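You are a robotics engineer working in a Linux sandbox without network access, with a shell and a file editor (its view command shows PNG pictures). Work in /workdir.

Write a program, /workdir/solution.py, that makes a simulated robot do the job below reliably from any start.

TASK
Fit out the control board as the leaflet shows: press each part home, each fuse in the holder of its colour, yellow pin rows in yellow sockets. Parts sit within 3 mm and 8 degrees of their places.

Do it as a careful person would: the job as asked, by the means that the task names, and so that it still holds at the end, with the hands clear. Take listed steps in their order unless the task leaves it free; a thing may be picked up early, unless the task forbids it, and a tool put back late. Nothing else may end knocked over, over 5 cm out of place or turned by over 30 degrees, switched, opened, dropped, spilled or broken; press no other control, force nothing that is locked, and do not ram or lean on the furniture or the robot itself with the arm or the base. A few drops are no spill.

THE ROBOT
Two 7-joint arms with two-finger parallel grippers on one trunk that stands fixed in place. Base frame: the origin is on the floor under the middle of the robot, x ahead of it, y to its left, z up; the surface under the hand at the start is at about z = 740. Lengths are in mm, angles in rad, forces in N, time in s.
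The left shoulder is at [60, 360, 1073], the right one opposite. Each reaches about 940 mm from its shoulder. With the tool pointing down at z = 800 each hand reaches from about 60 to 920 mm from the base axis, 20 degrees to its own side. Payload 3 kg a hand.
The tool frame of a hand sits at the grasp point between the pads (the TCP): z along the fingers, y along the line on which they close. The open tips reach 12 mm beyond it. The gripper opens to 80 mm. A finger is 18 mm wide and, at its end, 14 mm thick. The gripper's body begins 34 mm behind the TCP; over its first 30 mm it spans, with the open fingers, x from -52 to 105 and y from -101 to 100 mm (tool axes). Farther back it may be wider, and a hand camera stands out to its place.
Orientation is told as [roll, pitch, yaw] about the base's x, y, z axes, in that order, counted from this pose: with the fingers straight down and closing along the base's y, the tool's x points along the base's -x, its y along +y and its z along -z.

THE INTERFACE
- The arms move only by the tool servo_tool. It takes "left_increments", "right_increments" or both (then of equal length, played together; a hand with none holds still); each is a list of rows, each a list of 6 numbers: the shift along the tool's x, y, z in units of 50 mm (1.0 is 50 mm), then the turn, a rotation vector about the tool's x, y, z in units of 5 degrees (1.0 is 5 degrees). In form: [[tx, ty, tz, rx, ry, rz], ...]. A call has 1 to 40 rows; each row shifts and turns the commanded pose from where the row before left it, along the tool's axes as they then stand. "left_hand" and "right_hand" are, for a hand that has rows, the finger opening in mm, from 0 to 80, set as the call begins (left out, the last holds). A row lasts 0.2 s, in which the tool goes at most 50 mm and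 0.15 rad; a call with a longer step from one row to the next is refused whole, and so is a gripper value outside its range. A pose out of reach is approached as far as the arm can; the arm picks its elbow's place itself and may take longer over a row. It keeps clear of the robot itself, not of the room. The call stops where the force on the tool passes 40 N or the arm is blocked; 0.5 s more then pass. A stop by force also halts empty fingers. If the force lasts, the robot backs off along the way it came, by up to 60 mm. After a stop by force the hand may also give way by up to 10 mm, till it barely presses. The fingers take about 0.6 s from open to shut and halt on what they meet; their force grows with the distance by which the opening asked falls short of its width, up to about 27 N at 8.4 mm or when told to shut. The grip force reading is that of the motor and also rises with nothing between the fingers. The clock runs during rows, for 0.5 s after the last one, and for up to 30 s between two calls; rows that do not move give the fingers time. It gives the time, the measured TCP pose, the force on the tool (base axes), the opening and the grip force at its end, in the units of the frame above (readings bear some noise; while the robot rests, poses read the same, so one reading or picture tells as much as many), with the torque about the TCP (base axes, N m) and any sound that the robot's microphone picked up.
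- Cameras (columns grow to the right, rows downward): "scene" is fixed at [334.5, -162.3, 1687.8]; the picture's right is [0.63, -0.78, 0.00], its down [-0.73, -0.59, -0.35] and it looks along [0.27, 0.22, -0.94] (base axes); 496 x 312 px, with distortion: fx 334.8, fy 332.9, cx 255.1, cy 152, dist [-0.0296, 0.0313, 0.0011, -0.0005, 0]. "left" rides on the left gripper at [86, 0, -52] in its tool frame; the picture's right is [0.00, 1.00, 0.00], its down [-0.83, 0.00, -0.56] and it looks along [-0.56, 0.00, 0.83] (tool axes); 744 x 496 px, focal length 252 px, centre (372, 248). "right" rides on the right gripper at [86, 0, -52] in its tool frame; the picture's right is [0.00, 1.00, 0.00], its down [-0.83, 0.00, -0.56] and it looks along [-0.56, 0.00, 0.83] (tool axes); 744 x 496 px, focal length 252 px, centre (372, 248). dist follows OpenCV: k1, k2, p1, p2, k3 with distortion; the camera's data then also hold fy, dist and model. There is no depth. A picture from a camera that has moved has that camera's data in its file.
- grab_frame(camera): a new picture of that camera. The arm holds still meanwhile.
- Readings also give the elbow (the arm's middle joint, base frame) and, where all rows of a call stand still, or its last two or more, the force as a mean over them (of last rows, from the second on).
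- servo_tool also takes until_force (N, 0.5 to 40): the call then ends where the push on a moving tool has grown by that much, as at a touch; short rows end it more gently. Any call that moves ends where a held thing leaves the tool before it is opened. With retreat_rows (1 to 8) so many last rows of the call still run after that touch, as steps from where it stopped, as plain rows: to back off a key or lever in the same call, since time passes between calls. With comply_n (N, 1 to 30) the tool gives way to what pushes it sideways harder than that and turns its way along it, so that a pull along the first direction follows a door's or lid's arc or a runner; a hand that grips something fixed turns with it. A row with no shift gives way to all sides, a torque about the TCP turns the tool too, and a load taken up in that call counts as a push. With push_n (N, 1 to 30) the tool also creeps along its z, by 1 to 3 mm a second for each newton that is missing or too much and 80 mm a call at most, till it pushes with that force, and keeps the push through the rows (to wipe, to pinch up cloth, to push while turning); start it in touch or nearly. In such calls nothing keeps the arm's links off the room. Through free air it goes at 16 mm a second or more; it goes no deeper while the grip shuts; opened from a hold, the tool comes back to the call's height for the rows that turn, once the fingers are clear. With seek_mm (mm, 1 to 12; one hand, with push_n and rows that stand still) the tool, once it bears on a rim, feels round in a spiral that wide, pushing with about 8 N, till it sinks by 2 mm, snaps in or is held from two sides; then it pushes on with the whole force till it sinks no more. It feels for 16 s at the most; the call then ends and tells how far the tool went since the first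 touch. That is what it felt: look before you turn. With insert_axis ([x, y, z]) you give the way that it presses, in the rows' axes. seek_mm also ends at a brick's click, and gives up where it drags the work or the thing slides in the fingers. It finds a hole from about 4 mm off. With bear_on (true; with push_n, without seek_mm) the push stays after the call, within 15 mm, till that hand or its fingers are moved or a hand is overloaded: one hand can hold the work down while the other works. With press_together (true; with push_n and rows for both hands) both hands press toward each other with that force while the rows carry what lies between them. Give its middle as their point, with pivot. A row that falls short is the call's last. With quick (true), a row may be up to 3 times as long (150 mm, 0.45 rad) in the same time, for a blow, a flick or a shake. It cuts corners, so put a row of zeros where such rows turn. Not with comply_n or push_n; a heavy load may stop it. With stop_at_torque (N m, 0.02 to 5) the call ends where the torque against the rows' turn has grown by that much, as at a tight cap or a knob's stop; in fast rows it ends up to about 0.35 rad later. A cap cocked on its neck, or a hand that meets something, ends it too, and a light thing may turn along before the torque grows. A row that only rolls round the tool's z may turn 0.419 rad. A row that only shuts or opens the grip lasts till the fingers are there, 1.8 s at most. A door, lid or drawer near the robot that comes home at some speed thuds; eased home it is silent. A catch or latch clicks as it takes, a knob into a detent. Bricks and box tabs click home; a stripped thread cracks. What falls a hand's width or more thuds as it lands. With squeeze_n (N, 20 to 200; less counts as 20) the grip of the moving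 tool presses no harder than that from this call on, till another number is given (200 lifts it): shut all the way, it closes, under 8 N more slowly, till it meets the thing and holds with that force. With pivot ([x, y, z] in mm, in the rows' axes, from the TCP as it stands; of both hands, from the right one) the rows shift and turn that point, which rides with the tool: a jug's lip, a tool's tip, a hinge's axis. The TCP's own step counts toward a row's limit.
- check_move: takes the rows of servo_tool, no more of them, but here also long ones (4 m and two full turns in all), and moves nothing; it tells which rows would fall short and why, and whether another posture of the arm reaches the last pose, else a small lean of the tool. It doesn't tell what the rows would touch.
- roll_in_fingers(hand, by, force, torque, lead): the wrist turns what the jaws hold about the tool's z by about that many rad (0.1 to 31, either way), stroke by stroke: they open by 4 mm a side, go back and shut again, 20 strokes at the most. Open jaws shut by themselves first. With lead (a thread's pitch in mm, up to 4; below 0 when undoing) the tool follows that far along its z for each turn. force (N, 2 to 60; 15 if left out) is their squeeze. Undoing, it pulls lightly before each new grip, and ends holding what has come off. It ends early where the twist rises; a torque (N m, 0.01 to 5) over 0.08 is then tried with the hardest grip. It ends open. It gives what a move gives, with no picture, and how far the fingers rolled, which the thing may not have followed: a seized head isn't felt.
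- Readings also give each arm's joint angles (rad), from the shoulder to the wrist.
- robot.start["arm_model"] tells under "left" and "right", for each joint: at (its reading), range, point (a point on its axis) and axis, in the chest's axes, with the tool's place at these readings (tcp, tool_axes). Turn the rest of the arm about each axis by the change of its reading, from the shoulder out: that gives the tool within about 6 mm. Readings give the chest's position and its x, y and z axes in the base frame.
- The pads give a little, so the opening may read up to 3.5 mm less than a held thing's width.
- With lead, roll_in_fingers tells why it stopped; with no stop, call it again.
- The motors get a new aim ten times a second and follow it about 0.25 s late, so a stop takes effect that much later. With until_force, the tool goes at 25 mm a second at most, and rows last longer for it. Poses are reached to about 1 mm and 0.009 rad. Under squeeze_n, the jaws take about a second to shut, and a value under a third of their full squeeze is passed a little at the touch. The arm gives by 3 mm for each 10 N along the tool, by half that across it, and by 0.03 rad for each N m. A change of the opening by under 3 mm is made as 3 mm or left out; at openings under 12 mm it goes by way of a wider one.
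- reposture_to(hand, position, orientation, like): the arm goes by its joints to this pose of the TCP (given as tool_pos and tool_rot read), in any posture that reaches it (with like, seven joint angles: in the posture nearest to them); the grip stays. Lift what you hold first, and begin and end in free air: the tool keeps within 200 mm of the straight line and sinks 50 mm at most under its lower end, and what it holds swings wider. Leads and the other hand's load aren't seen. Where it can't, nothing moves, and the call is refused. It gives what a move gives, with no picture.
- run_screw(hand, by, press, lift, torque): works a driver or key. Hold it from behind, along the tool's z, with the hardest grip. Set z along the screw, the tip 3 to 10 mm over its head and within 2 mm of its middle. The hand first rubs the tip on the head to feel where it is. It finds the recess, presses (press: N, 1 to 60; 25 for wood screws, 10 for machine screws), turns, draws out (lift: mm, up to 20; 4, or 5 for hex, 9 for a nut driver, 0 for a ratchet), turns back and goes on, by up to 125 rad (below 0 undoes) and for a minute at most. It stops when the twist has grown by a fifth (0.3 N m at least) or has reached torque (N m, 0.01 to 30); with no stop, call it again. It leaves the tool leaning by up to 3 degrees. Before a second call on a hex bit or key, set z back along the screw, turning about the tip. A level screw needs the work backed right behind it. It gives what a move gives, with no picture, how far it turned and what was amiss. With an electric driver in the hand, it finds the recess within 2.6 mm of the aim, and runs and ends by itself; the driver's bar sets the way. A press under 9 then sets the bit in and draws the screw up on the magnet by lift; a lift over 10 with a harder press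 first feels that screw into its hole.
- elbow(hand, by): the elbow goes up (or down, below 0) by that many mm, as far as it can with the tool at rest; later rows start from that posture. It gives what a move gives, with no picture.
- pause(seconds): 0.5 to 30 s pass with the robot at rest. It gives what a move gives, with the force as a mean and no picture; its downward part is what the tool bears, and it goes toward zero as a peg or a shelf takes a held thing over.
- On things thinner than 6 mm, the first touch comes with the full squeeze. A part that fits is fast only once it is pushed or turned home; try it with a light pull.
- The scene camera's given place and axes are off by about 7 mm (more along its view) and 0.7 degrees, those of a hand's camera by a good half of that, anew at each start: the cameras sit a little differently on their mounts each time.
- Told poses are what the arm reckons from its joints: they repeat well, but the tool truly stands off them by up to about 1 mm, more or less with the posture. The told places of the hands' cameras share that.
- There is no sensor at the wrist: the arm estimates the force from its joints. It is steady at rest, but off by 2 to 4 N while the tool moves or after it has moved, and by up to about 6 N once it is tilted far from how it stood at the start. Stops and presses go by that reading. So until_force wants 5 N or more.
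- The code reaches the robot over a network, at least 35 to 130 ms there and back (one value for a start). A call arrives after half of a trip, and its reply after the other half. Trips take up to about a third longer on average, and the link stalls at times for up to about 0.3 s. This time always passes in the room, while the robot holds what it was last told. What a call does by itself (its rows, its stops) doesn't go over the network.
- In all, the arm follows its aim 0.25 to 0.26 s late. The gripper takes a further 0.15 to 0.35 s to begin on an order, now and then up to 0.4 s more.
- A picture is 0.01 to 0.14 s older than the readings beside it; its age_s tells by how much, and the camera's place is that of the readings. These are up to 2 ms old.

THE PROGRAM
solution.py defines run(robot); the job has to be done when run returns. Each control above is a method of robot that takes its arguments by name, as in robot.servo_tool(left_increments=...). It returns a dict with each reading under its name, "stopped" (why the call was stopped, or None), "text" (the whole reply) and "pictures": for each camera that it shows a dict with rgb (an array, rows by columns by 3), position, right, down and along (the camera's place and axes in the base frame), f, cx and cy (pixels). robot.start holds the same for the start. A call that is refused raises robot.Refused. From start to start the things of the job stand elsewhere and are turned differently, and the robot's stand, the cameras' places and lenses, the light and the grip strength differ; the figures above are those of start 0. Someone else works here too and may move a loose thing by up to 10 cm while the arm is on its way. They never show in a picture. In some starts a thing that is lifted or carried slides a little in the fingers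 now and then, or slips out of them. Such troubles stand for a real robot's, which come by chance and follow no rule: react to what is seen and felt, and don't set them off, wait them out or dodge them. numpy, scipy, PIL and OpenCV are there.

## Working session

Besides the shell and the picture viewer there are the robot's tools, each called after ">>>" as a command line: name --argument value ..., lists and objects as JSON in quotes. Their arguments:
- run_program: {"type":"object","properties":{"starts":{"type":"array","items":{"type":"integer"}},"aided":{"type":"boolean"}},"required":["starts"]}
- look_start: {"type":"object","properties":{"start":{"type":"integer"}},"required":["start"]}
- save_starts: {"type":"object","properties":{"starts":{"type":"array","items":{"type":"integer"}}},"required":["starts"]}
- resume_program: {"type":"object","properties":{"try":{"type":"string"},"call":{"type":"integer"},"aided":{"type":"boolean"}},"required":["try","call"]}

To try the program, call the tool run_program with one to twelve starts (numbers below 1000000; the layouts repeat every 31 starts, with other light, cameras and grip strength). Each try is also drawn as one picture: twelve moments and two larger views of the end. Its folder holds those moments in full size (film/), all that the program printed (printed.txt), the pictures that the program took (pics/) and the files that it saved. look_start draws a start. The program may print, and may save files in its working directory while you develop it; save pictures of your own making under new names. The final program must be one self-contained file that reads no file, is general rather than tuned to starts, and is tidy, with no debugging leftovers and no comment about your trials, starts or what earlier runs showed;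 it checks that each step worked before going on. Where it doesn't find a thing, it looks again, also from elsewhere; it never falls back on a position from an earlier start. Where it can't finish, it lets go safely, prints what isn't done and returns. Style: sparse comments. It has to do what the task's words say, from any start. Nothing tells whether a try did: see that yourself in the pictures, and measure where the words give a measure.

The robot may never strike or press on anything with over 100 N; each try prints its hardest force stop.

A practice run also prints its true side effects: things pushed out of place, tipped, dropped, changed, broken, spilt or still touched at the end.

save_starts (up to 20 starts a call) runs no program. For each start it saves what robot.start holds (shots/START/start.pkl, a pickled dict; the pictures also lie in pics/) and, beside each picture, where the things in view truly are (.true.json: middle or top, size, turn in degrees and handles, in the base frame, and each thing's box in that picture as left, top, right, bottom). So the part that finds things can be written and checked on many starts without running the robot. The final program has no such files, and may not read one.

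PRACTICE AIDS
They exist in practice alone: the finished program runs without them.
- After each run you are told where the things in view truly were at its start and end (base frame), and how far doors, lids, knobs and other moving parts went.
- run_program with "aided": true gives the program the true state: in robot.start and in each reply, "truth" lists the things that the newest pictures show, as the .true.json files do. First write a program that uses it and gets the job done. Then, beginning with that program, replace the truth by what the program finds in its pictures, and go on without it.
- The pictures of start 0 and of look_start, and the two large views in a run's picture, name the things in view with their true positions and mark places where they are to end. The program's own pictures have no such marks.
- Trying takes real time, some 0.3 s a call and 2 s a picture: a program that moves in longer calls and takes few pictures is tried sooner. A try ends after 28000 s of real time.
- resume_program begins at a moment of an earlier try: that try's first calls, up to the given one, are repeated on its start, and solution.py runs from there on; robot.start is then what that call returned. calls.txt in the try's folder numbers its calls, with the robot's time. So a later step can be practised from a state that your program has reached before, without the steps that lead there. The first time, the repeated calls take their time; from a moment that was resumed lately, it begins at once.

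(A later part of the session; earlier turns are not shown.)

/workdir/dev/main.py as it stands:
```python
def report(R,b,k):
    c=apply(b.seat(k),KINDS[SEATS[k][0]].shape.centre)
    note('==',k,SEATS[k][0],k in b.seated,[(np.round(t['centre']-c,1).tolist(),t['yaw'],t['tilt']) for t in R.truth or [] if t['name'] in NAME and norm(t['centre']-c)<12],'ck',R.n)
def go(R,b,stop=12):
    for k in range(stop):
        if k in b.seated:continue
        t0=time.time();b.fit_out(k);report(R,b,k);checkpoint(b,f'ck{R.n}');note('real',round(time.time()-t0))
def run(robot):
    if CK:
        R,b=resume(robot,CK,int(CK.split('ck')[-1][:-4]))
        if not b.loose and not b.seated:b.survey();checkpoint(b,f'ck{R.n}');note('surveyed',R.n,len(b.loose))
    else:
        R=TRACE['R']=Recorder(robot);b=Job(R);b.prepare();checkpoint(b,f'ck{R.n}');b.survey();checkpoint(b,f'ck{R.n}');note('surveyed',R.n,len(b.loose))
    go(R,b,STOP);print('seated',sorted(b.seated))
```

```bash
cd /workdir && wc -l src/*.py dev/*.py && cat mk.sh build.sh
```

```text
   107 src/00_geometry.py
    92 src/10_shapes.py
   107 src/15_models.py
   284 src/20_vision.py
    93 src/30_boxes.py
    65 src/40_arms.py
   129 src/45_hands.py
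   120 src/50_cell.py
    98 src/55_calibrate.py
   114 src/60_bench.py
   134 src/62_grasps.py
   322 src/65_parts.py
    91 src/70_finder.py
   114 src/75_routes.py
   185 src/80_handling.py
   125 src/85_seating.py
    52 src/90_job.py
    42 dev/base.py
    52 dev/common.py
    17 dev/e1.py
    21 dev/e2.py
    19 dev/e3.py
    20 dev/e4.py
    22 dev/e5.py
    14 dev/main.py
    18 dev/mk_true.py
    49 dev/models0.py
    15 dev/o1.py
     6 dev/o2.py
    32 dev/opt_board.py
    93 dev/rec.py
    37 dev/sfm.py
    18 dev/sv.py
    10 dev/t1.py
    22 dev/t_board.py
    38 dev/t_cal.py
    32 dev/t_cal2.py
    13 dev/t_cal3.py
     7 dev/t_cam.py
     7 dev/t_err.py
     5 dev/t_ev.py
    18 dev/t_find.py
    14 dev/t_grasp.py
    19 dev/t_ident.py
    14 dev/t_ik.py
    21 dev/t_mount.py
    16 dev/t_nest.py
    26 dev/t_nest2.py
    26 dev/t_parts.py
    21 dev/t_rec.py
    11 dev/t_relay.py
    15 dev/t_relay2.py
    22 dev/t_route.py
    17 dev/t_search.py
    14 dev/t_show.py
    14 dev/t_show2.py
     7 dev/t_show3.py
    29 dev/t_tune.py
    32 dev/x1.py
    13 dev/x10.py
    16 dev/x2.py
    24 dev/x3.py
    12 dev/x4.py
    41 dev/x5.py
    12 dev/x6.py
    12 dev/x7.py
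     9 dev/x8.py
    14 dev/x9.py
  3330 total
#!/bin/sh
# mk.sh STOP [RUN CALL]: dev build that does the seats below STOP, perhaps from a checkpoint
./build.sh dev/rec.py dev/main.py
echo "STOP=$1" >> solution.py
if [ -n "$2" ]; then echo "CK='$(ls -d /workdir/runs/$2_*)/ck$3.pkl'" >> solution.py; else echo "CK=None" >> solution.py; fi
python3 -m py_compile solution.py && tail -2 solution.py
#!/bin/sh
# build.sh [dev files...]: solution.py = src/*.py + the given files
cat src/*.py "$@" > solution.py
```

```bash
cd /workdir && cat src/00_geometry.py src/10_shapes.py src/15_models.py
```

```text
"""Fits out the control board: finds each part, turns it upright between the hands and presses it home."""
from functools import cached_property
from itertools import product

import cv2
import numpy as np
from scipy.ndimage import maximum_filter
from scipy.optimize import least_squares
from scipy.sparse.csgraph import shortest_path
from scipy.spatial import ConvexHull
from scipy.spatial.transform import Rotation

HANDS = ("left", "right")
inv = np.linalg.inv
norm = np.linalg.norm


class Trouble(Exception):
    """A step did not work."""


class NoWay(Trouble):
    """A move is not possible, and was not made."""


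class Lost(Trouble):
    """A part is not where it was thought to be."""

    def __init__(self, kind, at):
        super().__init__(f"the {kind.name} is no longer at {at.round()}")
        self.kind, self.at = kind, at


# ---------------------------------------------------------------- geometry

def frame(rot=None, at=(0, 0, 0)):
    pose = np.eye(4)
    if rot is not None:
        pose[:3, :3] = rot
    pose[:3, 3] = at
    return pose


def shift(x=0.0, y=0.0, z=0.0):
    return frame(at=(x, y, z))


def turn(x=0.0, y=0.0, z=0.0):
    """A turn by a rotation vector given in degrees."""
    return exp(np.r_[np.radians([x, y, z]), 0, 0, 0])


def exp(step):
    return frame(cv2.Rodrigues(np.array(step[:3], float))[0], step[3:6])


def log(pose):
    return np.r_[Rotation.from_matrix(pose[:3, :3]).as_rotvec(), pose[:3, 3]]


def apart(a, b):
    """Distance in mm and angle in degrees between two poses."""
    d = log(inv(a) @ b)
    return norm(d[3:]), np.degrees(norm(d[:3]))


def apply(pose, points):
    return np.asarray(points, float) @ pose[:3, :3].T + pose[:3, 3]


def placed(pose, at):
    return frame(pose[:3, :3], at)


def between(a, b, share):
    d = log(inv(a) @ b) * share
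    return a @ exp(d)


def unit(v):
    return np.asarray(v, float) / norm(v)


def align(a, b):
    """The least turn that takes direction a to direction b."""
    return frame(Rotation.align_vectors([b], [a])[0].as_matrix())


def level(pose):
    return placed(align(pose[:3, 2], (0, 0, 1)) @ pose, pose[:3, 3])


def stiffness(degrees, mm):
    """Information matrix of a pose known to so many degrees and mm about and along its axes."""
    return np.diag(np.r_[np.radians(np.broadcast_to(degrees, 3)), np.broadcast_to(mm, 3)] ** -2.0)


def carry(pose):
    """Maps a small step of frame A, in its own axes, to that of the frame at A @ pose."""
    rot, at = pose[:3, :3], pose[:3, 3]
    out = np.zeros((6, 6))
    out[:3, :3] = out[3:, 3:] = rot.T
    out[3:, :3] = -rot.T @ np.cross(np.eye(3), at)
    return out


DOWN = turn(y=180)


# ---------------------------------------------------------------- shapes

PAINT = {
    "white": (205, 205, 205), "black": (32, 32, 34), "grey": (120, 120, 123), "steel": (150, 148, 145),
    "gold": (165, 120, 45), "yellow": (205, 170, 35), "blue": (25, 55, 150), "navy": (15, 35, 105),
    "red": (190, 45, 42), "wine": (150, 40, 42), "purple": (70, 35, 115), "green": (75, 175, 100),
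    "mint": (110, 210, 140), "slate": (65, 65, 70), "copper": (150, 100, 80), "ivory": (185, 185, 187),
    "finger": (150, 150, 147), "pad": (28, 27, 26), "screen": (14, 15, 22), "wood": (175, 140, 90),
    "yellow slot": (130, 105, 15), "black slot": (14, 14, 15), "red slot": (120, 25, 22),
    "blue slot": (15, 30, 95), "ivory slot": (85, 85, 87), "mint slot": (35, 110, 60),
}
PAINTS = list(PAINT)


def block(x, y, wide, deep, z0, z1, paint):
    return [(x + i * wide / 2, y + j * deep / 2) for i, j in ((-1, -1), (1, -1), (1, 1), (-1, 1))], z0, z1, paint


def wedge(y0, y1, front, back, z0, z1, paint):
    return [(-front / 2, y0), (front / 2, y0), (back / 2, y1), (-back / 2, y1)], z0, z1, paint


def disc(x, y, radius, z0, z1, paint):
    a = np.arange(8) * np.pi / 4 + np.pi / 8
    return np.c_[x + radius * np.cos(a), y + radius * np.sin(a)], z0, z1, paint


def merged(prisms):
    """The same prisms, with rows of pins or fins as one block."""
    rows = {}
    for outline, z0, z1, paint in prisms:
        xs = np.array(outline)[:, 0]
        rows.setdefault((xs.min(), xs.max(), z0, z1, paint), []).append(outline)
    spans = {key: np.concatenate(row)[:, 1] for key, row in rows.items()}
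    return [(row[0], *key[2:]) if len(row) == 1 else
            block(np.mean(key[:2]), (spans[key].min() + spans[key].max()) / 2, key[1] - key[0], np.ptp(spans[key]), *key[2:])
            for key, row in rows.items()]


class Shape:
    """A thing built of upright prisms (outline, bottom, top, paint); a flat prism is a mark on a top."""

    def __init__(self, prisms):
        verts, self.faces, normals, owner, paints, low, high = [], [], [], [], [], [], []
        for k, (outline, z0, z1, paint) in enumerate(prisms):
            outline, n, base = np.array(outline, float), len(outline), len(verts)
            verts += [(*p, z) for z in (z0, z1) for p in outline]
            sides = [(base + n + np.arange(n), (0, 0, 1))]
            if z1 > z0:
                sides.append((base + np.arange(n), (0, 0, -1)))
                for i in range(n):
                    j = (i + 1) % n
                    dx, dy = outline[j] - outline[i]
                    sides.append((base + np.array([i, j, n + j, n + i]), unit((dy, -dx, 0))))
            for face, normal in sides:
                self.faces.append(face)
                normals.append(normal)
                owner.append(k)
                paints.append(PAINTS.index(paint))
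            low.append((*outline.min(0), z0))
            high.append((*outline.max(0), z1))
        self.verts, self.normals, self.owner = np.array(verts), np.array(normals, float), np.array(owner)
        self.low, self.high = np.array(low), np.array(high)
        self.offsets = (self.normals * self.verts[[f[0] for f in self.faces]]).sum(1)
        axis = abs(self.normals).argmax(1)
        self.tints = np.array(paints) * 6 + axis * 2 + (self.normals[np.arange(len(axis)), axis] > 0)
        self.centre = (self.verts.min(0) + self.verts.max(0)) / 2
        self.radius = norm(self.verts - self.centre, axis=1).max()
        self.below = self.high[:, None] <= self.low[None] + 1e-6
        self.orders = {}

    def order(self, eye):
        """The faces that look toward the eye, the hindmost first."""
        under, over = eye < self.high, eye > self.low
        key = under.tobytes() + over.tobytes()
        if key not in self.orders:
            above = self.below.transpose(1, 0, 2)
            hides = ((~self.below | under[:, None]) & (~above | over[:, None])).all(2)
            meshed = ~(self.below | above).any(2)
            hides = np.where(meshed, np.tri(len(hides), k=-1, dtype=bool), hides)
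            np.fill_diagonal(hides, False)
            rank = np.zeros(len(hides), int)
            for _ in rank:
                new = (hides * (rank + 1)).max(1)
                if (new == rank).all():
                    break
                rank = new
            self.orders[key] = np.argsort(rank[self.owner], kind="stable")
        faces = self.orders[key]
        return faces[(self.normals @ eye > self.offsets + 1e-3)[faces]]


# ---------------------------------------------------------------- the things of the job
# A part's origin lies in the plane on which it seats, with its pins below; a socket's lies in its top.

def headers(half, count, pin=0.97, long=5.62):
    prisms, (low, high) = [], CARD
    for x, paint in ((-half, "yellow"), (half, "black")):
        prisms += [block(x, 0, 1.96, count * 2.54, 0, low, paint), block(x, 0, 2.35, count * 2.54, high, high + 0.6, paint)]
        prisms += [block(x, (k - (count - 1) / 2) * 2.54, pin, pin, -long, 0, "gold") for k in range(count)]
    return prisms


def driver(root=6.89, wide=9.17, deep=14.13, fin=1.26):
    return headers(6.35, 8) + [block(0, 0, 15.5, 20.24, *CARD, "white"), block(0, 0, wide, deep, CARD[1], root, "navy")] + [
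        block(0, k * (deep - fin), wide, fin, root, 15.86, "navy") for k in np.linspace(-1, 1, 6) / 2]


def radio():
    return headers(8.89, 8) + [
        block(0, 0, 20.54, 25.9, *CARD, "purple"), block(0, -3.01, 13.01, 16.01, CARD[1], 6.61, "steel"),
        block(0, 9.01, 13.06, 5.03, CARD[1], CARD[1], "copper")]


def display(top=8.04):
    return headers(16.51, 4) + [
        block(0, 0, 36.89, 26.4, *CARD, "wine"), block(0, 0, 28.47, 22.26, CARD[1], top, "white"),
        block(0, 0, 25.02, 17.85, top, top, "screen")]


def fuse(paint, lip=10.32):
    return [block(side * 4.69, 0, 5.21, 0.89, -6.77, 0, "steel") for side in (-1, 1)] + [
        block(0, 0, 18.5, 3.9, 0, lip, paint), block(0, 0, 18.88, 4.94, lip, 12.37, paint)]


def relay(wide=6.46, thick=1.02, long=9.02, x=5.43, top=23.29):
    return [block(-x, 0, wide, thick, -long, 0, "gold"), block(x, 0, thick, wide, -long, 0, "gold"),
            block(0, 0, 22.63, 15.37, 0, top, "grey"), block(-8, 0, 5, 14.4, top, top, "white")]


def plug(top=13.66, deep=11.88):
    return [wedge(-3.19, 3.25, 13.68, 9.63, -8.03, 0, "green"), block(0, 0, 14.98, deep, 0, top, "green")] + [
        prism for side in (-1, 1) for prism in (disc(side * 3.85, 0, 1.71, top, top + 0.65, "steel"),
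                                                block(side * 3.76, -deep / 2 - 1 / 20, 4.29, 1 / 10, 2.88, 8.01, "slate"))]


def strips(half, count):
    return [prism for x, paint in ((-half, "yellow"), (half, "black")) for prism in (
        block(x, 0, 3.9, count * 2.54 + 1.11, -STRIP, 0, paint), block(x, 0, 1.61, count * 2.54 - 0.69, 0, 0, paint + " slot"))]


def holder(paint):
    return [block(0, 0, 18.94, 8.24, -HOLDER, 0, paint)] + [
        block(side * 4.61, 0, 6.51, 1.86, 0, 0, paint + " slot") for side in (-1, 1)]


def relay_socket(x=5.51, long=14.13, wide=8.9, slot=7.44, slit=1.93):
    return [block(-x / 1 + (2 * x - wide / 2 - long / 2) / 2, 0, 2 * x - wide / 2 + long / 2, wide, -BASE, 0, "ivory"),
            block(x, 0, wide, long, -BASE, 0, "ivory"),
            block(-x, 0, slot, slit, 0, 0, "ivory slot"), block(x, 0, slit, slot, 0, 0, "ivory slot")]


def plug_socket(outer=5.26, inner=3.45):
    return [wedge(-outer, outer, 19.8, 12.97, -SHROUD, 0, "mint"), wedge(-inner, inner, 14.46, 9.74, 0, 0, "mint slot")]


def finger(pad=9.36, root=-5.03, tip=10.34, knee=-22.23, outer=26.09, inner=17.95, half=8.31, wide=8.04):
    """Its x is the tool's y from the pad's face, its y the tool's z."""
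    return [([(0, root), (pad, root), (pad, tip), (0, tip)], -half, half, "pad"),
            ([(pad, root), (14.81, root), (14.41, tip), (pad, tip)], -half, half, "finger"),
            ([(inner, knee), (outer, knee), (16.15, root), (7.95, root)], -wide, wide, "finger"),
            ([(inner, -34), (outer, -34), (outer, knee), (inner, knee)], -wide, wide, "finger"),
            ([(12, -34), (inner, -34), (inner, knee), (13, knee)], -wide, wide, "finger")]


CARD = 2.45, 4.17
STRIP, HOLDER, BASE, SHROUD = 7.65, 9.1, 9.85, 7.84
FINGER = Shape(finger())
PARTS = {"driver": driver(), "radio": radio(), "red fuse": fuse("red"), "blue fuse": fuse("blue"), "relay": relay(),
         "display": display(), "plug": plug()}

# The seats in the leaflet's order, on the board whose origin is the middle of its top face.
SEATS = [("driver", strips(6.35, 8), (-60 + 29 * k, 32, STRIP)) for k in range(4)] + [
    ("radio", strips(8.89, 8), (59.94, 29.97, STRIP)),
    ("red fuse", holder("red"), (-21.17, -2.65, HOLDER)), ("blue fuse", holder("blue"), (11.84, -2.75, HOLDER)),
    ("relay", relay_socket(), (-57.7, -2.56, BASE)), ("display", strips(16.51, 4), (53.91, -21.74, STRIP))] + [
    ("plug", plug_socket(), (-62.16 + 29 * k, -37.56, SHROUD)) for k in range(3)]
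MARKS = [(Shape(prisms), shift(*at)) for _, prisms, at in SEATS]
MARKS += [(Shape([block(0, 0, 11.74, 11.09, 0, 0.46, "slate")]), shift(19.74, -43.87))]
MARKS += [(Shape([disc(0, 0, 2.61, 0, 1.06, "white")]), shift(x * 75.89, y * 50.89)) for x in (-1, 1) for y in (-1, 1)]

KIT_TOP, TABLE_TOP = -12.2, -26.2
NESTS = [([block(0, 0, 8.66, 18.08, 0, 10.51, "slate")], (x, y)) for x in (-234.92, -183.13) for y in (8.1, 65.91)]
NESTS += [([block(0, 0, 13.4, 23.2, 0, 10.5, "slate")], (-127.6, 66.2)),
          ([block(0, 0, 28.5, 23.2, 0, 10.5, "slate")], (-134.7, -2.6))]
NESTS += [([block(0, 0, 21.13, 7.44, 0, 7.94, "slate")], (x, 60.53)) for x in (140.1, 194.72)]
NESTS += [([block(0, side * 5.74, 23.27, 2.18, 0, 10.35, "slate") for side in (-1, 1)]
           + [block(side * 10.72, 0, 2.32, 9, 0, 9.66, "slate") for side in (-1, 1)], (164.72, 3.63))]
NESTS += [([wedge(-6.3, 7.53, 22.47, 15.13, 0, 8.16, "slate")], (x, -59.3)) for x in (130.19, 179.63, 229.52)]
NESTS = [(Shape(prisms), shift(*at, KIT_TOP + 0.4)) for prisms, at in NESTS]
TRAY = Shape([block(0, 0, 176, 126, KIT_TOP, -2, "black")] + [
    block(x * 88, y * 61, 16, 22, KIT_TOP, y / 100, "slate") for x in (-1, 1) for y in (-1, 1)])


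def fingers(width):
    """The two fingers as things in the tool's frame."""
    return [(FINGER, turn(z=yaw) @ shift(y=width / 2) @ frame(np.eye(3)[:, [1, 2, 0]])) for yaw in (0, 180)]
```

```bash
cd /workdir && cat src/20_vision.py src/30_boxes.py src/40_arms.py
```

```text
# ---------------------------------------------------------------- fitting shapes to pictures

GREY, WOOD = unit((1, 1, 1)), unit((196, 160, 108))
WARM = unit(WOOD - GREY * (WOOD @ GREY))


def paint_priors():
    colours = np.array(list(PAINT.values()), float)
    springs = []
    for colour in colours:
        along = unit(colour)
        pale = np.ones(3) - along * along.sum()
        spring = 0.04 * np.eye(3) + 1.2 * (np.eye(3) - np.outer(along, along))
        if norm(pale) > 0.2:
            spring -= 0.85 * np.outer(unit(pale), unit(pale))
        else:
            spring -= 0.8 * np.outer(WARM, WARM)
        springs.append(spring)
    return colours, np.array(springs)


COLOURS, SPRINGS = paint_priors()
GLOSS = np.array([1 if paint in ("grey", "steel", "screen", "wood") else 0.6 for paint in PAINTS], np.float32)


def blurred(image, sigma):
    return cv2.GaussianBlur(image, (0, 0), sigma, borderType=cv2.BORDER_REPLICATE)


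def strangeness(image, wooden=0.5):
    """How far each pixel's colour is from that of the grey table (wooden 0), the kit board (1) or either."""
    light, warmth = image @ GREY, image @ WARM
    limit = light * (WOOD @ WARM) / (WOOD @ GREY)
    excess = warmth - np.clip(warmth, np.where(wooden > 0.99, 0.5, -0.25) * limit, np.where(wooden < 0.01, 0.5, 1.9) * limit)
    off = np.maximum(abs(image @ np.cross(GREY, WARM)) - 0.03 * light, 0)
    return np.hypot(excess, off).astype(np.float32)


def lattice(pose, xs, ys):
    x, y = np.meshgrid(xs, ys)
    return apply(pose, np.stack([x, y, 0 * x], -1))


class View:
    """A picture with the pose of its camera; things that stand in it are listed as (shape, pose)."""

    def __init__(self, image, pose, focal, centre, blur=1.0, things=()):
        self.image, self.pose, self.focal, self.centre = image, pose, focal, np.array(centre, float)
        self.blur, self.things = blur, list(things)

    def project(self, points):
        p = apply(inv(self.pose), points)
        return p[..., :2] / np.maximum(p[..., 2:], 1.0) * self.focal + self.centre

    def sees(self, point, border=15):
        u, v = self.project(point)
        return border < u < self.image.shape[1] - border and border < v < BODY_ROW - border

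    def sample(self, points, image=None):
        """What the picture, or a map of the same size, shows at a grid of points; NaN where it shows nothing."""
        uv = self.project(points).astype(np.float32) - 0.5
        image = (self.image if image is None else image)[:BODY_ROW]
        return cv2.remap(image, uv[..., 0], uv[..., 1], cv2.INTER_LINEAR, borderValue=(np.nan,) * 3)

    def covered(self, things, border):
        mask = np.zeros(self.image.shape[:2], np.uint8)
        for shape, pose in things:
            points = apply(pose, shape.verts)
            if apply(inv(self.pose), points)[:, 2].min() > 5:
                for k in np.unique(shape.owner):
                    corners = np.concatenate([shape.faces[f] for f in np.flatnonzero(shape.owner == k)])
                    cv2.fillConvexPoly(mask, cv2.convexHull(self.project(points[corners]).astype(np.int32)), 1)
        return cv2.dilate(mask, np.ones((2 * border + 1,) * 2)) > 0

    def ground(self, plane):
        """For each pixel, where its ray meets the x-y plane of a frame."""
        camera = inv(plane) @ self.pose
        rows, cols = np.indices(self.image.shape[:2], np.float32)
        rays = np.dstack([(np.dstack([cols, rows]) + 0.5 - self.centre) / self.focal, np.ones_like(rows)]) @ camera[:3, :3].T
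        return camera[:2, 3] - rays[..., :2] * camera[2, 3] / np.minimum(rays[..., 2:], -1e-3)


BODY_ROW = 440  # below this row a hand camera sees its own gripper
ECHO = 16  # neighbouring pixels err alike, so about this many count as one


class Patch:
    """A window of a view, in which a shape is drawn and compared with what the camera saw."""

    def __init__(self, view, shape, points, border=8, step=1, fine=3, things=None, plain=0.0, strict=0.05, lead=None):
        uv = view.project(points)
        low = np.maximum(np.floor(uv.min(0)) - border, 0).astype(int)
        high = np.minimum(np.ceil(uv.max(0)) + border, (view.image.shape[1], BODY_ROW)).astype(int)
        self.w, self.h = w, h = np.maximum(high - low, 0) // step
        self.empty = min(w, h) < 6
        if self.empty:
            return
        self.view, self.shape, self.step, self.fine, self.strict = view, shape, step, fine, strict
        crop = view.image[low[1]:low[1] + h * step, low[0]:low[0] + w * step]
        self.image = blurred(cv2.resize(crop, (w, h), interpolation=cv2.INTER_AREA), 0.6)
        self.blur = np.hypot(view.blur / step, 0.6)
        self.focal = view.focal * fine / step
        self.centre = (view.centre - low) * fine / step - 0.5
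        self.cell = (np.arange(h * fine)[:, None] // fine * w + np.arange(w * fine) // fine).astype(np.int32)
        self.to_camera, self.lead = inv(view.pose), np.eye(4) if lead is None else lead
        self.scale = 9 + 0.09 * float(np.median(self.image.mean(2)))
        self.backdrop = np.zeros(self.cell.shape, np.int32)
        self.depth = np.zeros(self.cell.shape, np.float32)
        tints = [-1]
        for k, (thing, pose) in enumerate(view.things if things is None else things):
            middle = apply(self.to_camera @ pose, thing.centre)
            slant = np.hypot(1, middle[:2] / max(middle[2], 1))
            span = thing.radius * slant * view.focal / max(middle[2] - thing.radius, 1)
            if (abs(view.project(apply(pose, thing.centre)) - (low + high) / 2) > (high - low) / 2 + span).any():
                continue
            labels, planes = self.draw(thing, self.to_camera @ pose)
            rows, cols = np.nonzero(labels)
            face = labels[rows, cols].astype(int) - 1
            near = self.nearness(planes[face], rows, cols)
            keep = near > self.depth[rows, cols]
            rows, cols = rows[keep], cols[keep]
            self.depth[rows, cols] = near[keep]
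            self.backdrop[rows, cols] = face[keep] + len(tints)
            tints += list(thing.tints + 6 * len(PAINTS) * (k + 1))
        self.first = len(tints)
        self.hidden = bool(self.depth.any())
        kinds, self.group = np.unique(np.r_[tints, shape.tints], return_inverse=True)
        self.paint = kinds // 6 % len(PAINTS)
        self.gloss = GLOSS[self.paint] if step < 3 else np.maximum(GLOSS[self.paint] * 2 - 1.2, 0)
        self.floor = (self.paint == PAINTS.index("wood")) | (kinds < 0)
        self.gloss[self.floor] = 1
        wood = (self.floor & (kinds > 0))[self.group[self.backdrop]].astype(np.float32)
        wooden = cv2.blur(cv2.resize(wood, (w, h), interpolation=cv2.INTER_AREA), (1 + 6 // step | 1,) * 2)
        self.strange = plain * np.minimum(strangeness(self.image, wooden), 3 * self.scale) ** 2

    def draw(self, shape, pose):
        rot, at = pose[:3, :3], pose[:3, 3]
        p = shape.verts @ rot.T + at
        uv = p[:, :2] / np.maximum(p[:, 2:], 5.0) * self.focal + self.centre
        uv = np.round(uv * 16).astype(np.int32)
        labels = np.zeros(self.cell.shape, np.uint16)
        if p[:, 2].min() > 5:
            for k in shape.order(-at @ rot):
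                cv2.fillConvexPoly(labels, uv[shape.faces[k]], int(k) + 1, cv2.LINE_8, 4)
        normals = shape.normals @ rot.T
        reach = shape.offsets + normals @ at
        return labels, normals / np.where(abs(reach) < 1e-3, 1e-3, reach)[:, None]

    def nearness(self, planes, rows, cols):
        x, y = (cols - self.centre[0]) / self.focal, (rows - self.centre[1]) / self.focal
        return planes[:, 0] * x + planes[:, 1] * y + planes[:, 2]

    def colours(self, cover, groups, wanted, weight):
        """Colours of the face groups: those that explain the picture best while keeping near their paint."""
        n = len(groups)
        springs = SPRINGS[self.paint[groups]] * (self.strict * cover.sum(0) * ~self.floor[groups] + 1)[:, None, None]
        paints = COLOURS[self.paint[groups]]
        pull = np.einsum("kij,kj->ki", springs, paints)
        weighted = cover.T * weight
        system = np.zeros((3 * n + 1, 3 * n + 1))
        system[:-1, :-1] = np.kron(weighted @ cover, np.eye(3))
        index = np.arange(3 * n).reshape(n, 3)
        system[index[:, :, None], index[:, None, :]] += springs
        system[:-1, -1] = system[-1, :-1] = -pull.ravel()
        system[-1, -1] = (pull * paints).sum() + 1e-3
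        answer = np.linalg.solve(system, np.r_[(weighted @ wanted).ravel(), 0])
        colours = answer[:-1].reshape(n, 3)
        off = colours - answer[-1] * paints
        return colours.astype(np.float32), np.einsum("ki,kij,kj->", off, springs, off)

    def gain(self, pose):
        """The share of the misfit that the shape at this pose takes away."""
        return 1 - self.compare(pose, False)[0] / self.compare(None, False)[0]

    def compare(self, pose, slope=True):
        """The misfit at this pose and, with slope, its normal equations for a step in the shape's axes."""
        w, h, fine = self.w, self.h, self.fine
        seen = shift(z=-1000) if pose is None else self.to_camera @ pose @ self.lead
        labels, planes = self.draw(self.shape, seen)
        if self.hidden:
            rows, cols = np.nonzero((labels > 0) & (self.depth > 0))
            behind = self.nearness(planes[labels[rows, cols] - 1], rows, cols) < self.depth[rows, cols]
            labels[rows[behind], cols[behind]] = 0
        tags = self.group[np.where(labels > 0, labels + (self.first - 1), self.backdrop)]
        groups = np.flatnonzero(np.bincount(np.r_[0, tags.ravel()]))
        self.area = np.count_nonzero(labels) / fine ** 2
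        slope = slope and self.area >= 3
        index = np.zeros(len(self.paint), np.int32)
        index[groups] = np.arange(len(groups))
        tags, n = index[tags], len(groups)
        cover = np.bincount((self.cell * n + tags).ravel(), minlength=w * h * n).astype(np.float32)
        cover = blurred(cover.reshape(h, w, n) / fine ** 2, self.blur).reshape(h, w, n)
        bare = cover[..., :1]
        clear = np.clip(cv2.erode(bare, np.ones((3, 3))) * 10 - 9, 0, 1)
        sure = (clear / (1 + self.strange / 40) + 1e-7).astype(np.float32)[..., None]
        stack = np.concatenate([self.image * sure, sure], 2)
        wide = cv2.resize(blurred(cv2.resize(stack, None, fx=0.25, fy=0.25, interpolation=cv2.INTER_AREA), 2), (w, h))
        stack = blurred(stack, 2.0) + 0.02 * wide
        ground = (stack[..., :3] / stack[..., 3:]).reshape(-1, 3)
        uncovered = cover.reshape(-1, n) @ self.floor[groups]
        cover, bare = cover.reshape(-1, n)[:, 1:], bare.reshape(-1, 1)
        wanted = self.image.reshape(-1, 3) - bare * ground
        weight = np.ones(w * h, np.float32)
        inside = np.clip(cover.max(1, initial=0, keepdims=True) * 10 - 9, 0, 1)
        gloss = cover @ self.gloss[groups[1:], None] / (blurred(inside.reshape(h, w), 2).reshape(-1, 1) + 0.1)
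        for _ in range(2):
            colours, strain = self.colours(cover, groups[1:], wanted, weight)
            miss = wanted - cover @ colours
            miss -= gloss * blurred((miss * inside).reshape(h, w, 3), 2).reshape(-1, 3)
            size = (miss * miss).sum(1) / (3 * self.scale ** 2)
            weight = 1 / np.sqrt(1 + size)
        self.miss = miss
        cost = (2 / weight - 2).sum() + (strain + uncovered @ self.strange.ravel()) / (3 * self.scale ** 2)
        if not slope:
            return cost, np.zeros((6, 6)), np.zeros(6)

        # Each step between two drawn samples is a bit of edge that moves with the nearer surface.
        palette = np.r_[np.zeros((1, 3), np.float32), colours]
        span = 1 / np.maximum(apply(seen, self.shape.centre)[2] + np.array([1, -1]) * self.shape.radius, 5)
        cells, values = [], []
        for axis, (dr, dc) in enumerate(((0, 1), (1, 0))):
            rows, cols = np.nonzero(tags[dr:, dc:] != tags[:h * fine - dr, :w * fine - dc])
            near, moves, shades = [], [], []
            for r, c in ((rows, cols), (rows + dr, cols + dc)):
                face = labels[r, c].astype(int)
                own = np.clip(self.nearness(planes[face - 1], r, c), *span)
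                near.append(np.where(face > 0, own, self.depth[r, c]))
                moves.append(face > 0)
                shades.append(np.where(tags[r, c, None] > 0, palette[tags[r, c]], ground[self.cell[r, c]]))
            keep = np.where(near[0] > near[1], moves[0], moves[1])
            rows, cols, close = rows[keep], cols[keep], np.maximum(*near)[keep, None]
            ray = np.c_[(cols - self.centre[0]) / self.focal, (rows - self.centre[1]) / self.focal, np.ones(len(rows))]
            push = (np.eye(3)[axis] - ray[:, axis, None] * np.eye(3)[2]) * close * self.focal @ seen[:3, :3]
            lever = (ray / close - seen[:3, 3]) @ seen[:3, :3]
            flow = np.c_[np.cross(lever, push), push]
            values.append(((shades[0] - shades[1])[keep, :, None] * flow[:, None]).reshape(-1, 18))
            cells.append(self.cell[rows, cols])
        spots = (np.concatenate(cells)[:, None] * 18 + np.arange(18)).ravel()
        change = np.bincount(spots, np.concatenate(values).ravel(), w * h * 18).astype(np.float32)
        change = blurred(change.reshape(h, w, 18) / fine ** 2, self.blur).reshape(-1, 6)
        weighted = change.T * (np.repeat(weight, 3) / (3 * self.scale ** 2))
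        link = carry(self.lead)
        return cost, link.T @ (weighted @ change) @ link, link.T @ (weighted @ miss.ravel())


def fit(patches, pose, prior, slack=0.0, rounds=12):
    """Moves a pose till the patches match. prior is (pose, information); each view may be off by slack mm.

    Returns the pose, its misfit and the information that the pictures gave on it."""
    patches = [p for p in patches if not p.empty]
    centre, spring = prior[0], prior[1] * ECHO
    views = list(dict.fromkeys(p.view for p in patches))
    n = 6 + 3 * len(views)
    give = ECHO * max(slack, 1e-3) ** -2
    offsets, best, gain = np.zeros((len(views), 3)), None, 1.0
    for _ in range(rounds + 1):
        system, pull = np.diag(np.r_[np.zeros(6), np.full(n - 6, give)]), np.r_[np.zeros(6), -give * offsets.ravel()]
        away = log(inv(pose) @ centre)
        cost = away @ spring @ away + give * (offsets ** 2).sum()
        for patch in patches:
            k = views.index(patch.view)
            misfit, square, slope = patch.compare(pose @ shift(*offsets[k]))
            link = np.eye(6, n)
            link[3:, 6 + 3 * k:9 + 3 * k] = np.eye(3)
            system += link.T @ square @ link
            pull += link.T @ slope
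            cost += misfit
        if best is None or cost < best[1]:
            known = system[:6, :6] - system[:6, 6:] @ np.linalg.solve(system[6:, 6:], system[6:, :6])
            system[:6, :6] += spring
            pull[:6] += spring @ away
            step = np.linalg.solve(system + 0.002 * np.diag(np.diag(system)), pull)
            best, gain = (pose, cost, known, offsets), min(gain * 1.5, 2.0)
            if max(abs(step[:3]).max() * 15, abs(step[3:]).max()) < 0.01:
                break
        else:
            gain /= 3
            if gain < 0.15:
                break
        pose = best[0] @ exp(gain * step[:6])
        offsets = best[3] + gain * step[6:].reshape(-1, 3)
    return best[:3]


# ---------------------------------------------------------------- keeping clear

class Boxes:
    """Boxes with rounded edges; poses may have a leading axis for many placements of the same set."""

    def __init__(self, poses, sizes):
        self.poses, self.sizes = np.asarray(poses, float), np.asarray(sizes, float)

    @staticmethod
    def spanning(*spans):
        """Each span is x0, x1, y0, y1, z0, z1 and perhaps a radius that is added all round."""
        spans = np.array([(*span, 0)[:7] for span in spans], float)
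        low, high = spans[:, 0:6:2], spans[:, 1:6:2]
        return Boxes([shift(*middle) for middle in (low + high) / 2], np.c_[abs(high - low) / 2, spans[:, 6]])

    @staticmethod
    def around(shape):
        """The solids of a shape; rows of pins and fins count as one."""
        rows = {}
        for low, high in zip(shape.low, shape.high):
            if high[2] > low[2]:
                rows.setdefault((low[0], high[0], low[2], high[2]), []).extend((low[1], high[1]))
        return Boxes.spanning(*((x0, x1, min(ys), max(ys), z0, z1) for (x0, x1, z0, z1), ys in rows.items()))

    @staticmethod
    def joined(sets):
        lead = np.broadcast_shapes(*(s.poses.shape[:-3] for s in sets))
        poses = [np.broadcast_to(s.poses, lead + s.poses.shape[-3:]) for s in sets]
        sizes = [np.broadcast_to(s.sizes, lead + s.sizes.shape[-2:]) for s in sets]
        return Boxes(np.concatenate(poses, -3), np.concatenate(sizes, -2))

    def __add__(self, other):
        return Boxes.joined([self, other])

    def __getitem__(self, index):
        return Boxes(self.poses[index], self.sizes[index] if self.sizes.ndim > 2 else self.sizes)

    def at(self, pose):
        return Boxes(np.asarray(pose)[..., None, :, :] @ self.poses, self.sizes)

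    def grown(self, margin):
        return Boxes(self.poses, self.sizes + (0, 0, 0, margin))

    def gap(self, other, cap=30.0):
        """For each placement, no more than the true distance between the two sets, and at most cap."""
        both = self + other
        k = self.poses.shape[-3]
        poses, sizes = both.poses.reshape(-1, *both.poses.shape[-3:]), both.sizes.reshape(-1, *both.sizes.shape[-2:])
        reach = norm(sizes[..., :3], axis=-1) + sizes[..., 3]
        middles = poses[..., :3, 3].astype(np.float32)
        spread = norm(middles[:, :k, None] - middles[:, None, k:], axis=-1)
        n, i, j = np.nonzero(spread - reach[:, :k, None] - reach[:, None, k:] < cap)
        a, b, ha, hb = poses[n, i], poses[n, j + k], sizes[n, i], sizes[n, j + k]
        line = b[:, :3, 3] - a[:, :3, 3]
        t, s = np.einsum("nij,ni->nj", a[:, :3, :3], line), np.einsum("nij,ni->nj", b[:, :3, :3], line)
        rough = np.maximum(norm(np.maximum(abs(t) - ha[:, :3], 0), axis=1) - norm(hb[:, :3], axis=1),
                           norm(np.maximum(abs(s) - hb[:, :3], 0), axis=1) - norm(ha[:, :3], axis=1))
        rims = ha[:, 3] + hb[:, 3]
        near = rough - rims < cap
        n, a, b, ha, hb, t, s, rough, rims = (v[near] for v in (n, a, b, ha[:, :3], hb[:, :3], t, s, rough, rims))
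        rot = a[:, :3, :3].transpose(0, 2, 1) @ b[:, :3, :3]
        size, p, q = abs(rot), [1, 2, 0], [2, 0, 1]
        faces = np.c_[abs(t) - ha - (size * hb[:, None]).sum(2), abs(s) - hb - (size * ha[..., None]).sum(1)]
        edges = (abs(t[:, q, None] * rot[:, p] - t[:, p, None] * rot[:, q]) - ha[:, p, None] * size[:, q]
                 - ha[:, q, None] * size[:, p] - hb[:, None, p] * size[..., q] - hb[:, None, q] * size[..., p])
        length = np.sqrt(np.maximum(1 - rot * rot, 0))
        edges = np.where(length > 0.01, edges / np.maximum(length, 0.01), -1e9).reshape(-1, 9)
        out = np.full(len(poses), float(cap))
        np.minimum.at(out, n, np.c_[faces, edges, np.where(rough > 0, rough, -1e9)].max(1) - rims)
        return out.reshape(both.poses.shape[:-3])


PALM = Boxes.spanning((-16, 16, -97, 97, -110, -38, 4), (-52, -17, -17, 17, -83, -44), (17, 112, -16, 16, -90, -47),
                      (-4, 4, -4, 4, -245, -150, 47))


PAD_HALF, PAD_ROOT, PAD_TIP = 9.0, -5.0, 12.5
STANDOFF = 32.0


def finger_boxes(narrow, wide=None, swept=False):
    """The room that the fingers take at any opening from narrow to wide; swept adds the pads' way in."""
    inner = np.asarray(narrow, float)[..., None] / 2
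    outer = inner if wide is None else np.asarray(wide, float)[..., None] / 2
    half, y0, y1, z0, z1 = np.array([(PAD_HALF, 0, 14.5, -34 if swept else PAD_ROOT, PAD_TIP), (9.5, 7, 20.5, -13, -5),
                                     (10.5, 9, 26.5, -34, -13)] * 2).T
    y0, y1 = np.broadcast_arrays(y0 + inner, y1 + outer)
    poses, sizes = np.tile(np.eye(4), y0.shape + (1, 1)), np.zeros(y0.shape + (4,))
    poses[..., 1, 3], poses[..., 2, 3] = (y0 + y1) / 2 * np.repeat([1, -1], 3), (z0 + z1) / 2
    sizes[..., 0], sizes[..., 1], sizes[..., 2] = half, (y1 - y0) / 2, (z1 - z0) / 2
    return Boxes(poses, sizes)


# ---------------------------------------------------------------- arms

class Chain:
    """The joints of one arm; every method works on many postures at once."""

    def __init__(self, model, chest):
        self.rest = np.array(model["at"])
        self.low, self.high = np.array(model["range"]).T
        self.points = apply(chest, model["point"])
        self.axes = np.array(model["axis"]) @ chest[:3, :3].T
        self.axes /= norm(self.axes, axis=1)[:, None]
        self.tool = chest @ frame(Rotation.from_matrix(np.transpose(model["tool_axes"])).as_matrix(), model["tcp"])
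        self.cross = np.cross(np.eye(3), self.axes[:, None])

    def forward(self, q):
        """Tool poses, and a point on each joint's axis with that axis."""
        angle = (np.atleast_2d(q) - self.rest)[..., None, None]
        moves = np.zeros(angle.shape[:2] + (4, 4))
        moves[..., :3, :3] = np.eye(3) + np.sin(angle) * self.cross + (1 - np.cos(angle)) * (self.cross @ self.cross)
        moves[..., :3, 3] = self.points - (moves[..., :3, :3] @ self.points[..., None])[..., 0]
        moves[..., 3, 3] = 1
        for k in range(1, 7):
            moves[:, k] = moves[:, k - 1] @ moves[:, k]
        rot = moves[..., :3, :3]
        points = (rot @ self.points[..., None])[..., 0] + moves[..., :3, 3]
        return moves[:, 6] @ self.tool, points, (rot @ self.axes[..., None])[..., 0]

    def solve(self, targets, seeds, rounds=30):
        """Postures near the seeds that reach the targets, and whether each does."""
        q, middle, half = np.array(seeds, float), (self.high + self.low) / 2, (self.high - self.low) / 2
        for k in range(rounds + 1):
            tool, points, axes = self.forward(q)
            spin = Rotation.from_matrix(targets[..., :3, :3] @ tool[:, :3, :3].transpose(0, 2, 1)).as_rotvec()
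            miss = np.c_[spin, (targets[..., :3, 3] - tool[:, :3, 3]) / 250]
            if k == rounds:
                return q, norm(miss, axis=1) < 0.003
            slopes = np.concatenate([axes, np.cross(axes, tool[:, None, :3, 3] - points) / 250], 2)
            ease = (0.1 * (seeds - q) - 0.25 * ((q - middle) / half) ** 7) * (k < rounds - 6)
            miss -= np.einsum("nji,nj->ni", slopes, ease)
            square = slopes.transpose(0, 2, 1) @ slopes + 0.002 * np.eye(6)
            step = ease + (slopes @ np.linalg.solve(square, miss[..., None]))[..., 0]
            step /= np.maximum(abs(step).max(1, keepdims=True) / 0.5, 1)
            q = np.clip(q + step, self.low + 0.08, self.high - 0.08)

    def links(self, q):
        """Balls that cover the arm from the shoulder to the wrist."""
        _, points, axes = self.forward(q)
        shoulder, elbow, wrist = points[:, 0], points[:, 3], points[:, 5]
        balls = [(shoulder + (elbow - shoulder) * s, 85) for s in (0, 0.5, 1)]
        balls += [(elbow + (wrist - elbow) * s, 78) for s in (0.25, 0.5, 0.75)]
        balls += [(wrist + axes[:, 5] * s, 62) for s in (-55, 0, 55)]
        poses = np.tile(np.eye(4), (len(points), len(balls), 1, 1))
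        poses[..., :3, 3] = np.stack([middle for middle, _ in balls], 1)
        return Boxes(poses, [(0, 0, 0, radius) for _, radius in balls])

    def strain(self, q):
        """How awkward postures are: near a joint's end, stretched out, or with the elbow low or turned in."""
        room = np.minimum(q - self.low, self.high - q)
        _, points, _ = self.forward(q)
        inward = (points[:, 0, 1] - points[:, 3, 1]) * np.sign(points[:, 0, 1])
        low = points[:, 0, 2] + 100 - points[:, 3, 2]
        return ((np.maximum(1 - room / 0.45, 0) ** 2).sum(1) * 4 + np.maximum(0.95 - q[:, 3], 0) * 8
                + np.maximum(inward - 120, 0) / 50 + np.maximum(low, 0) / 70)
```

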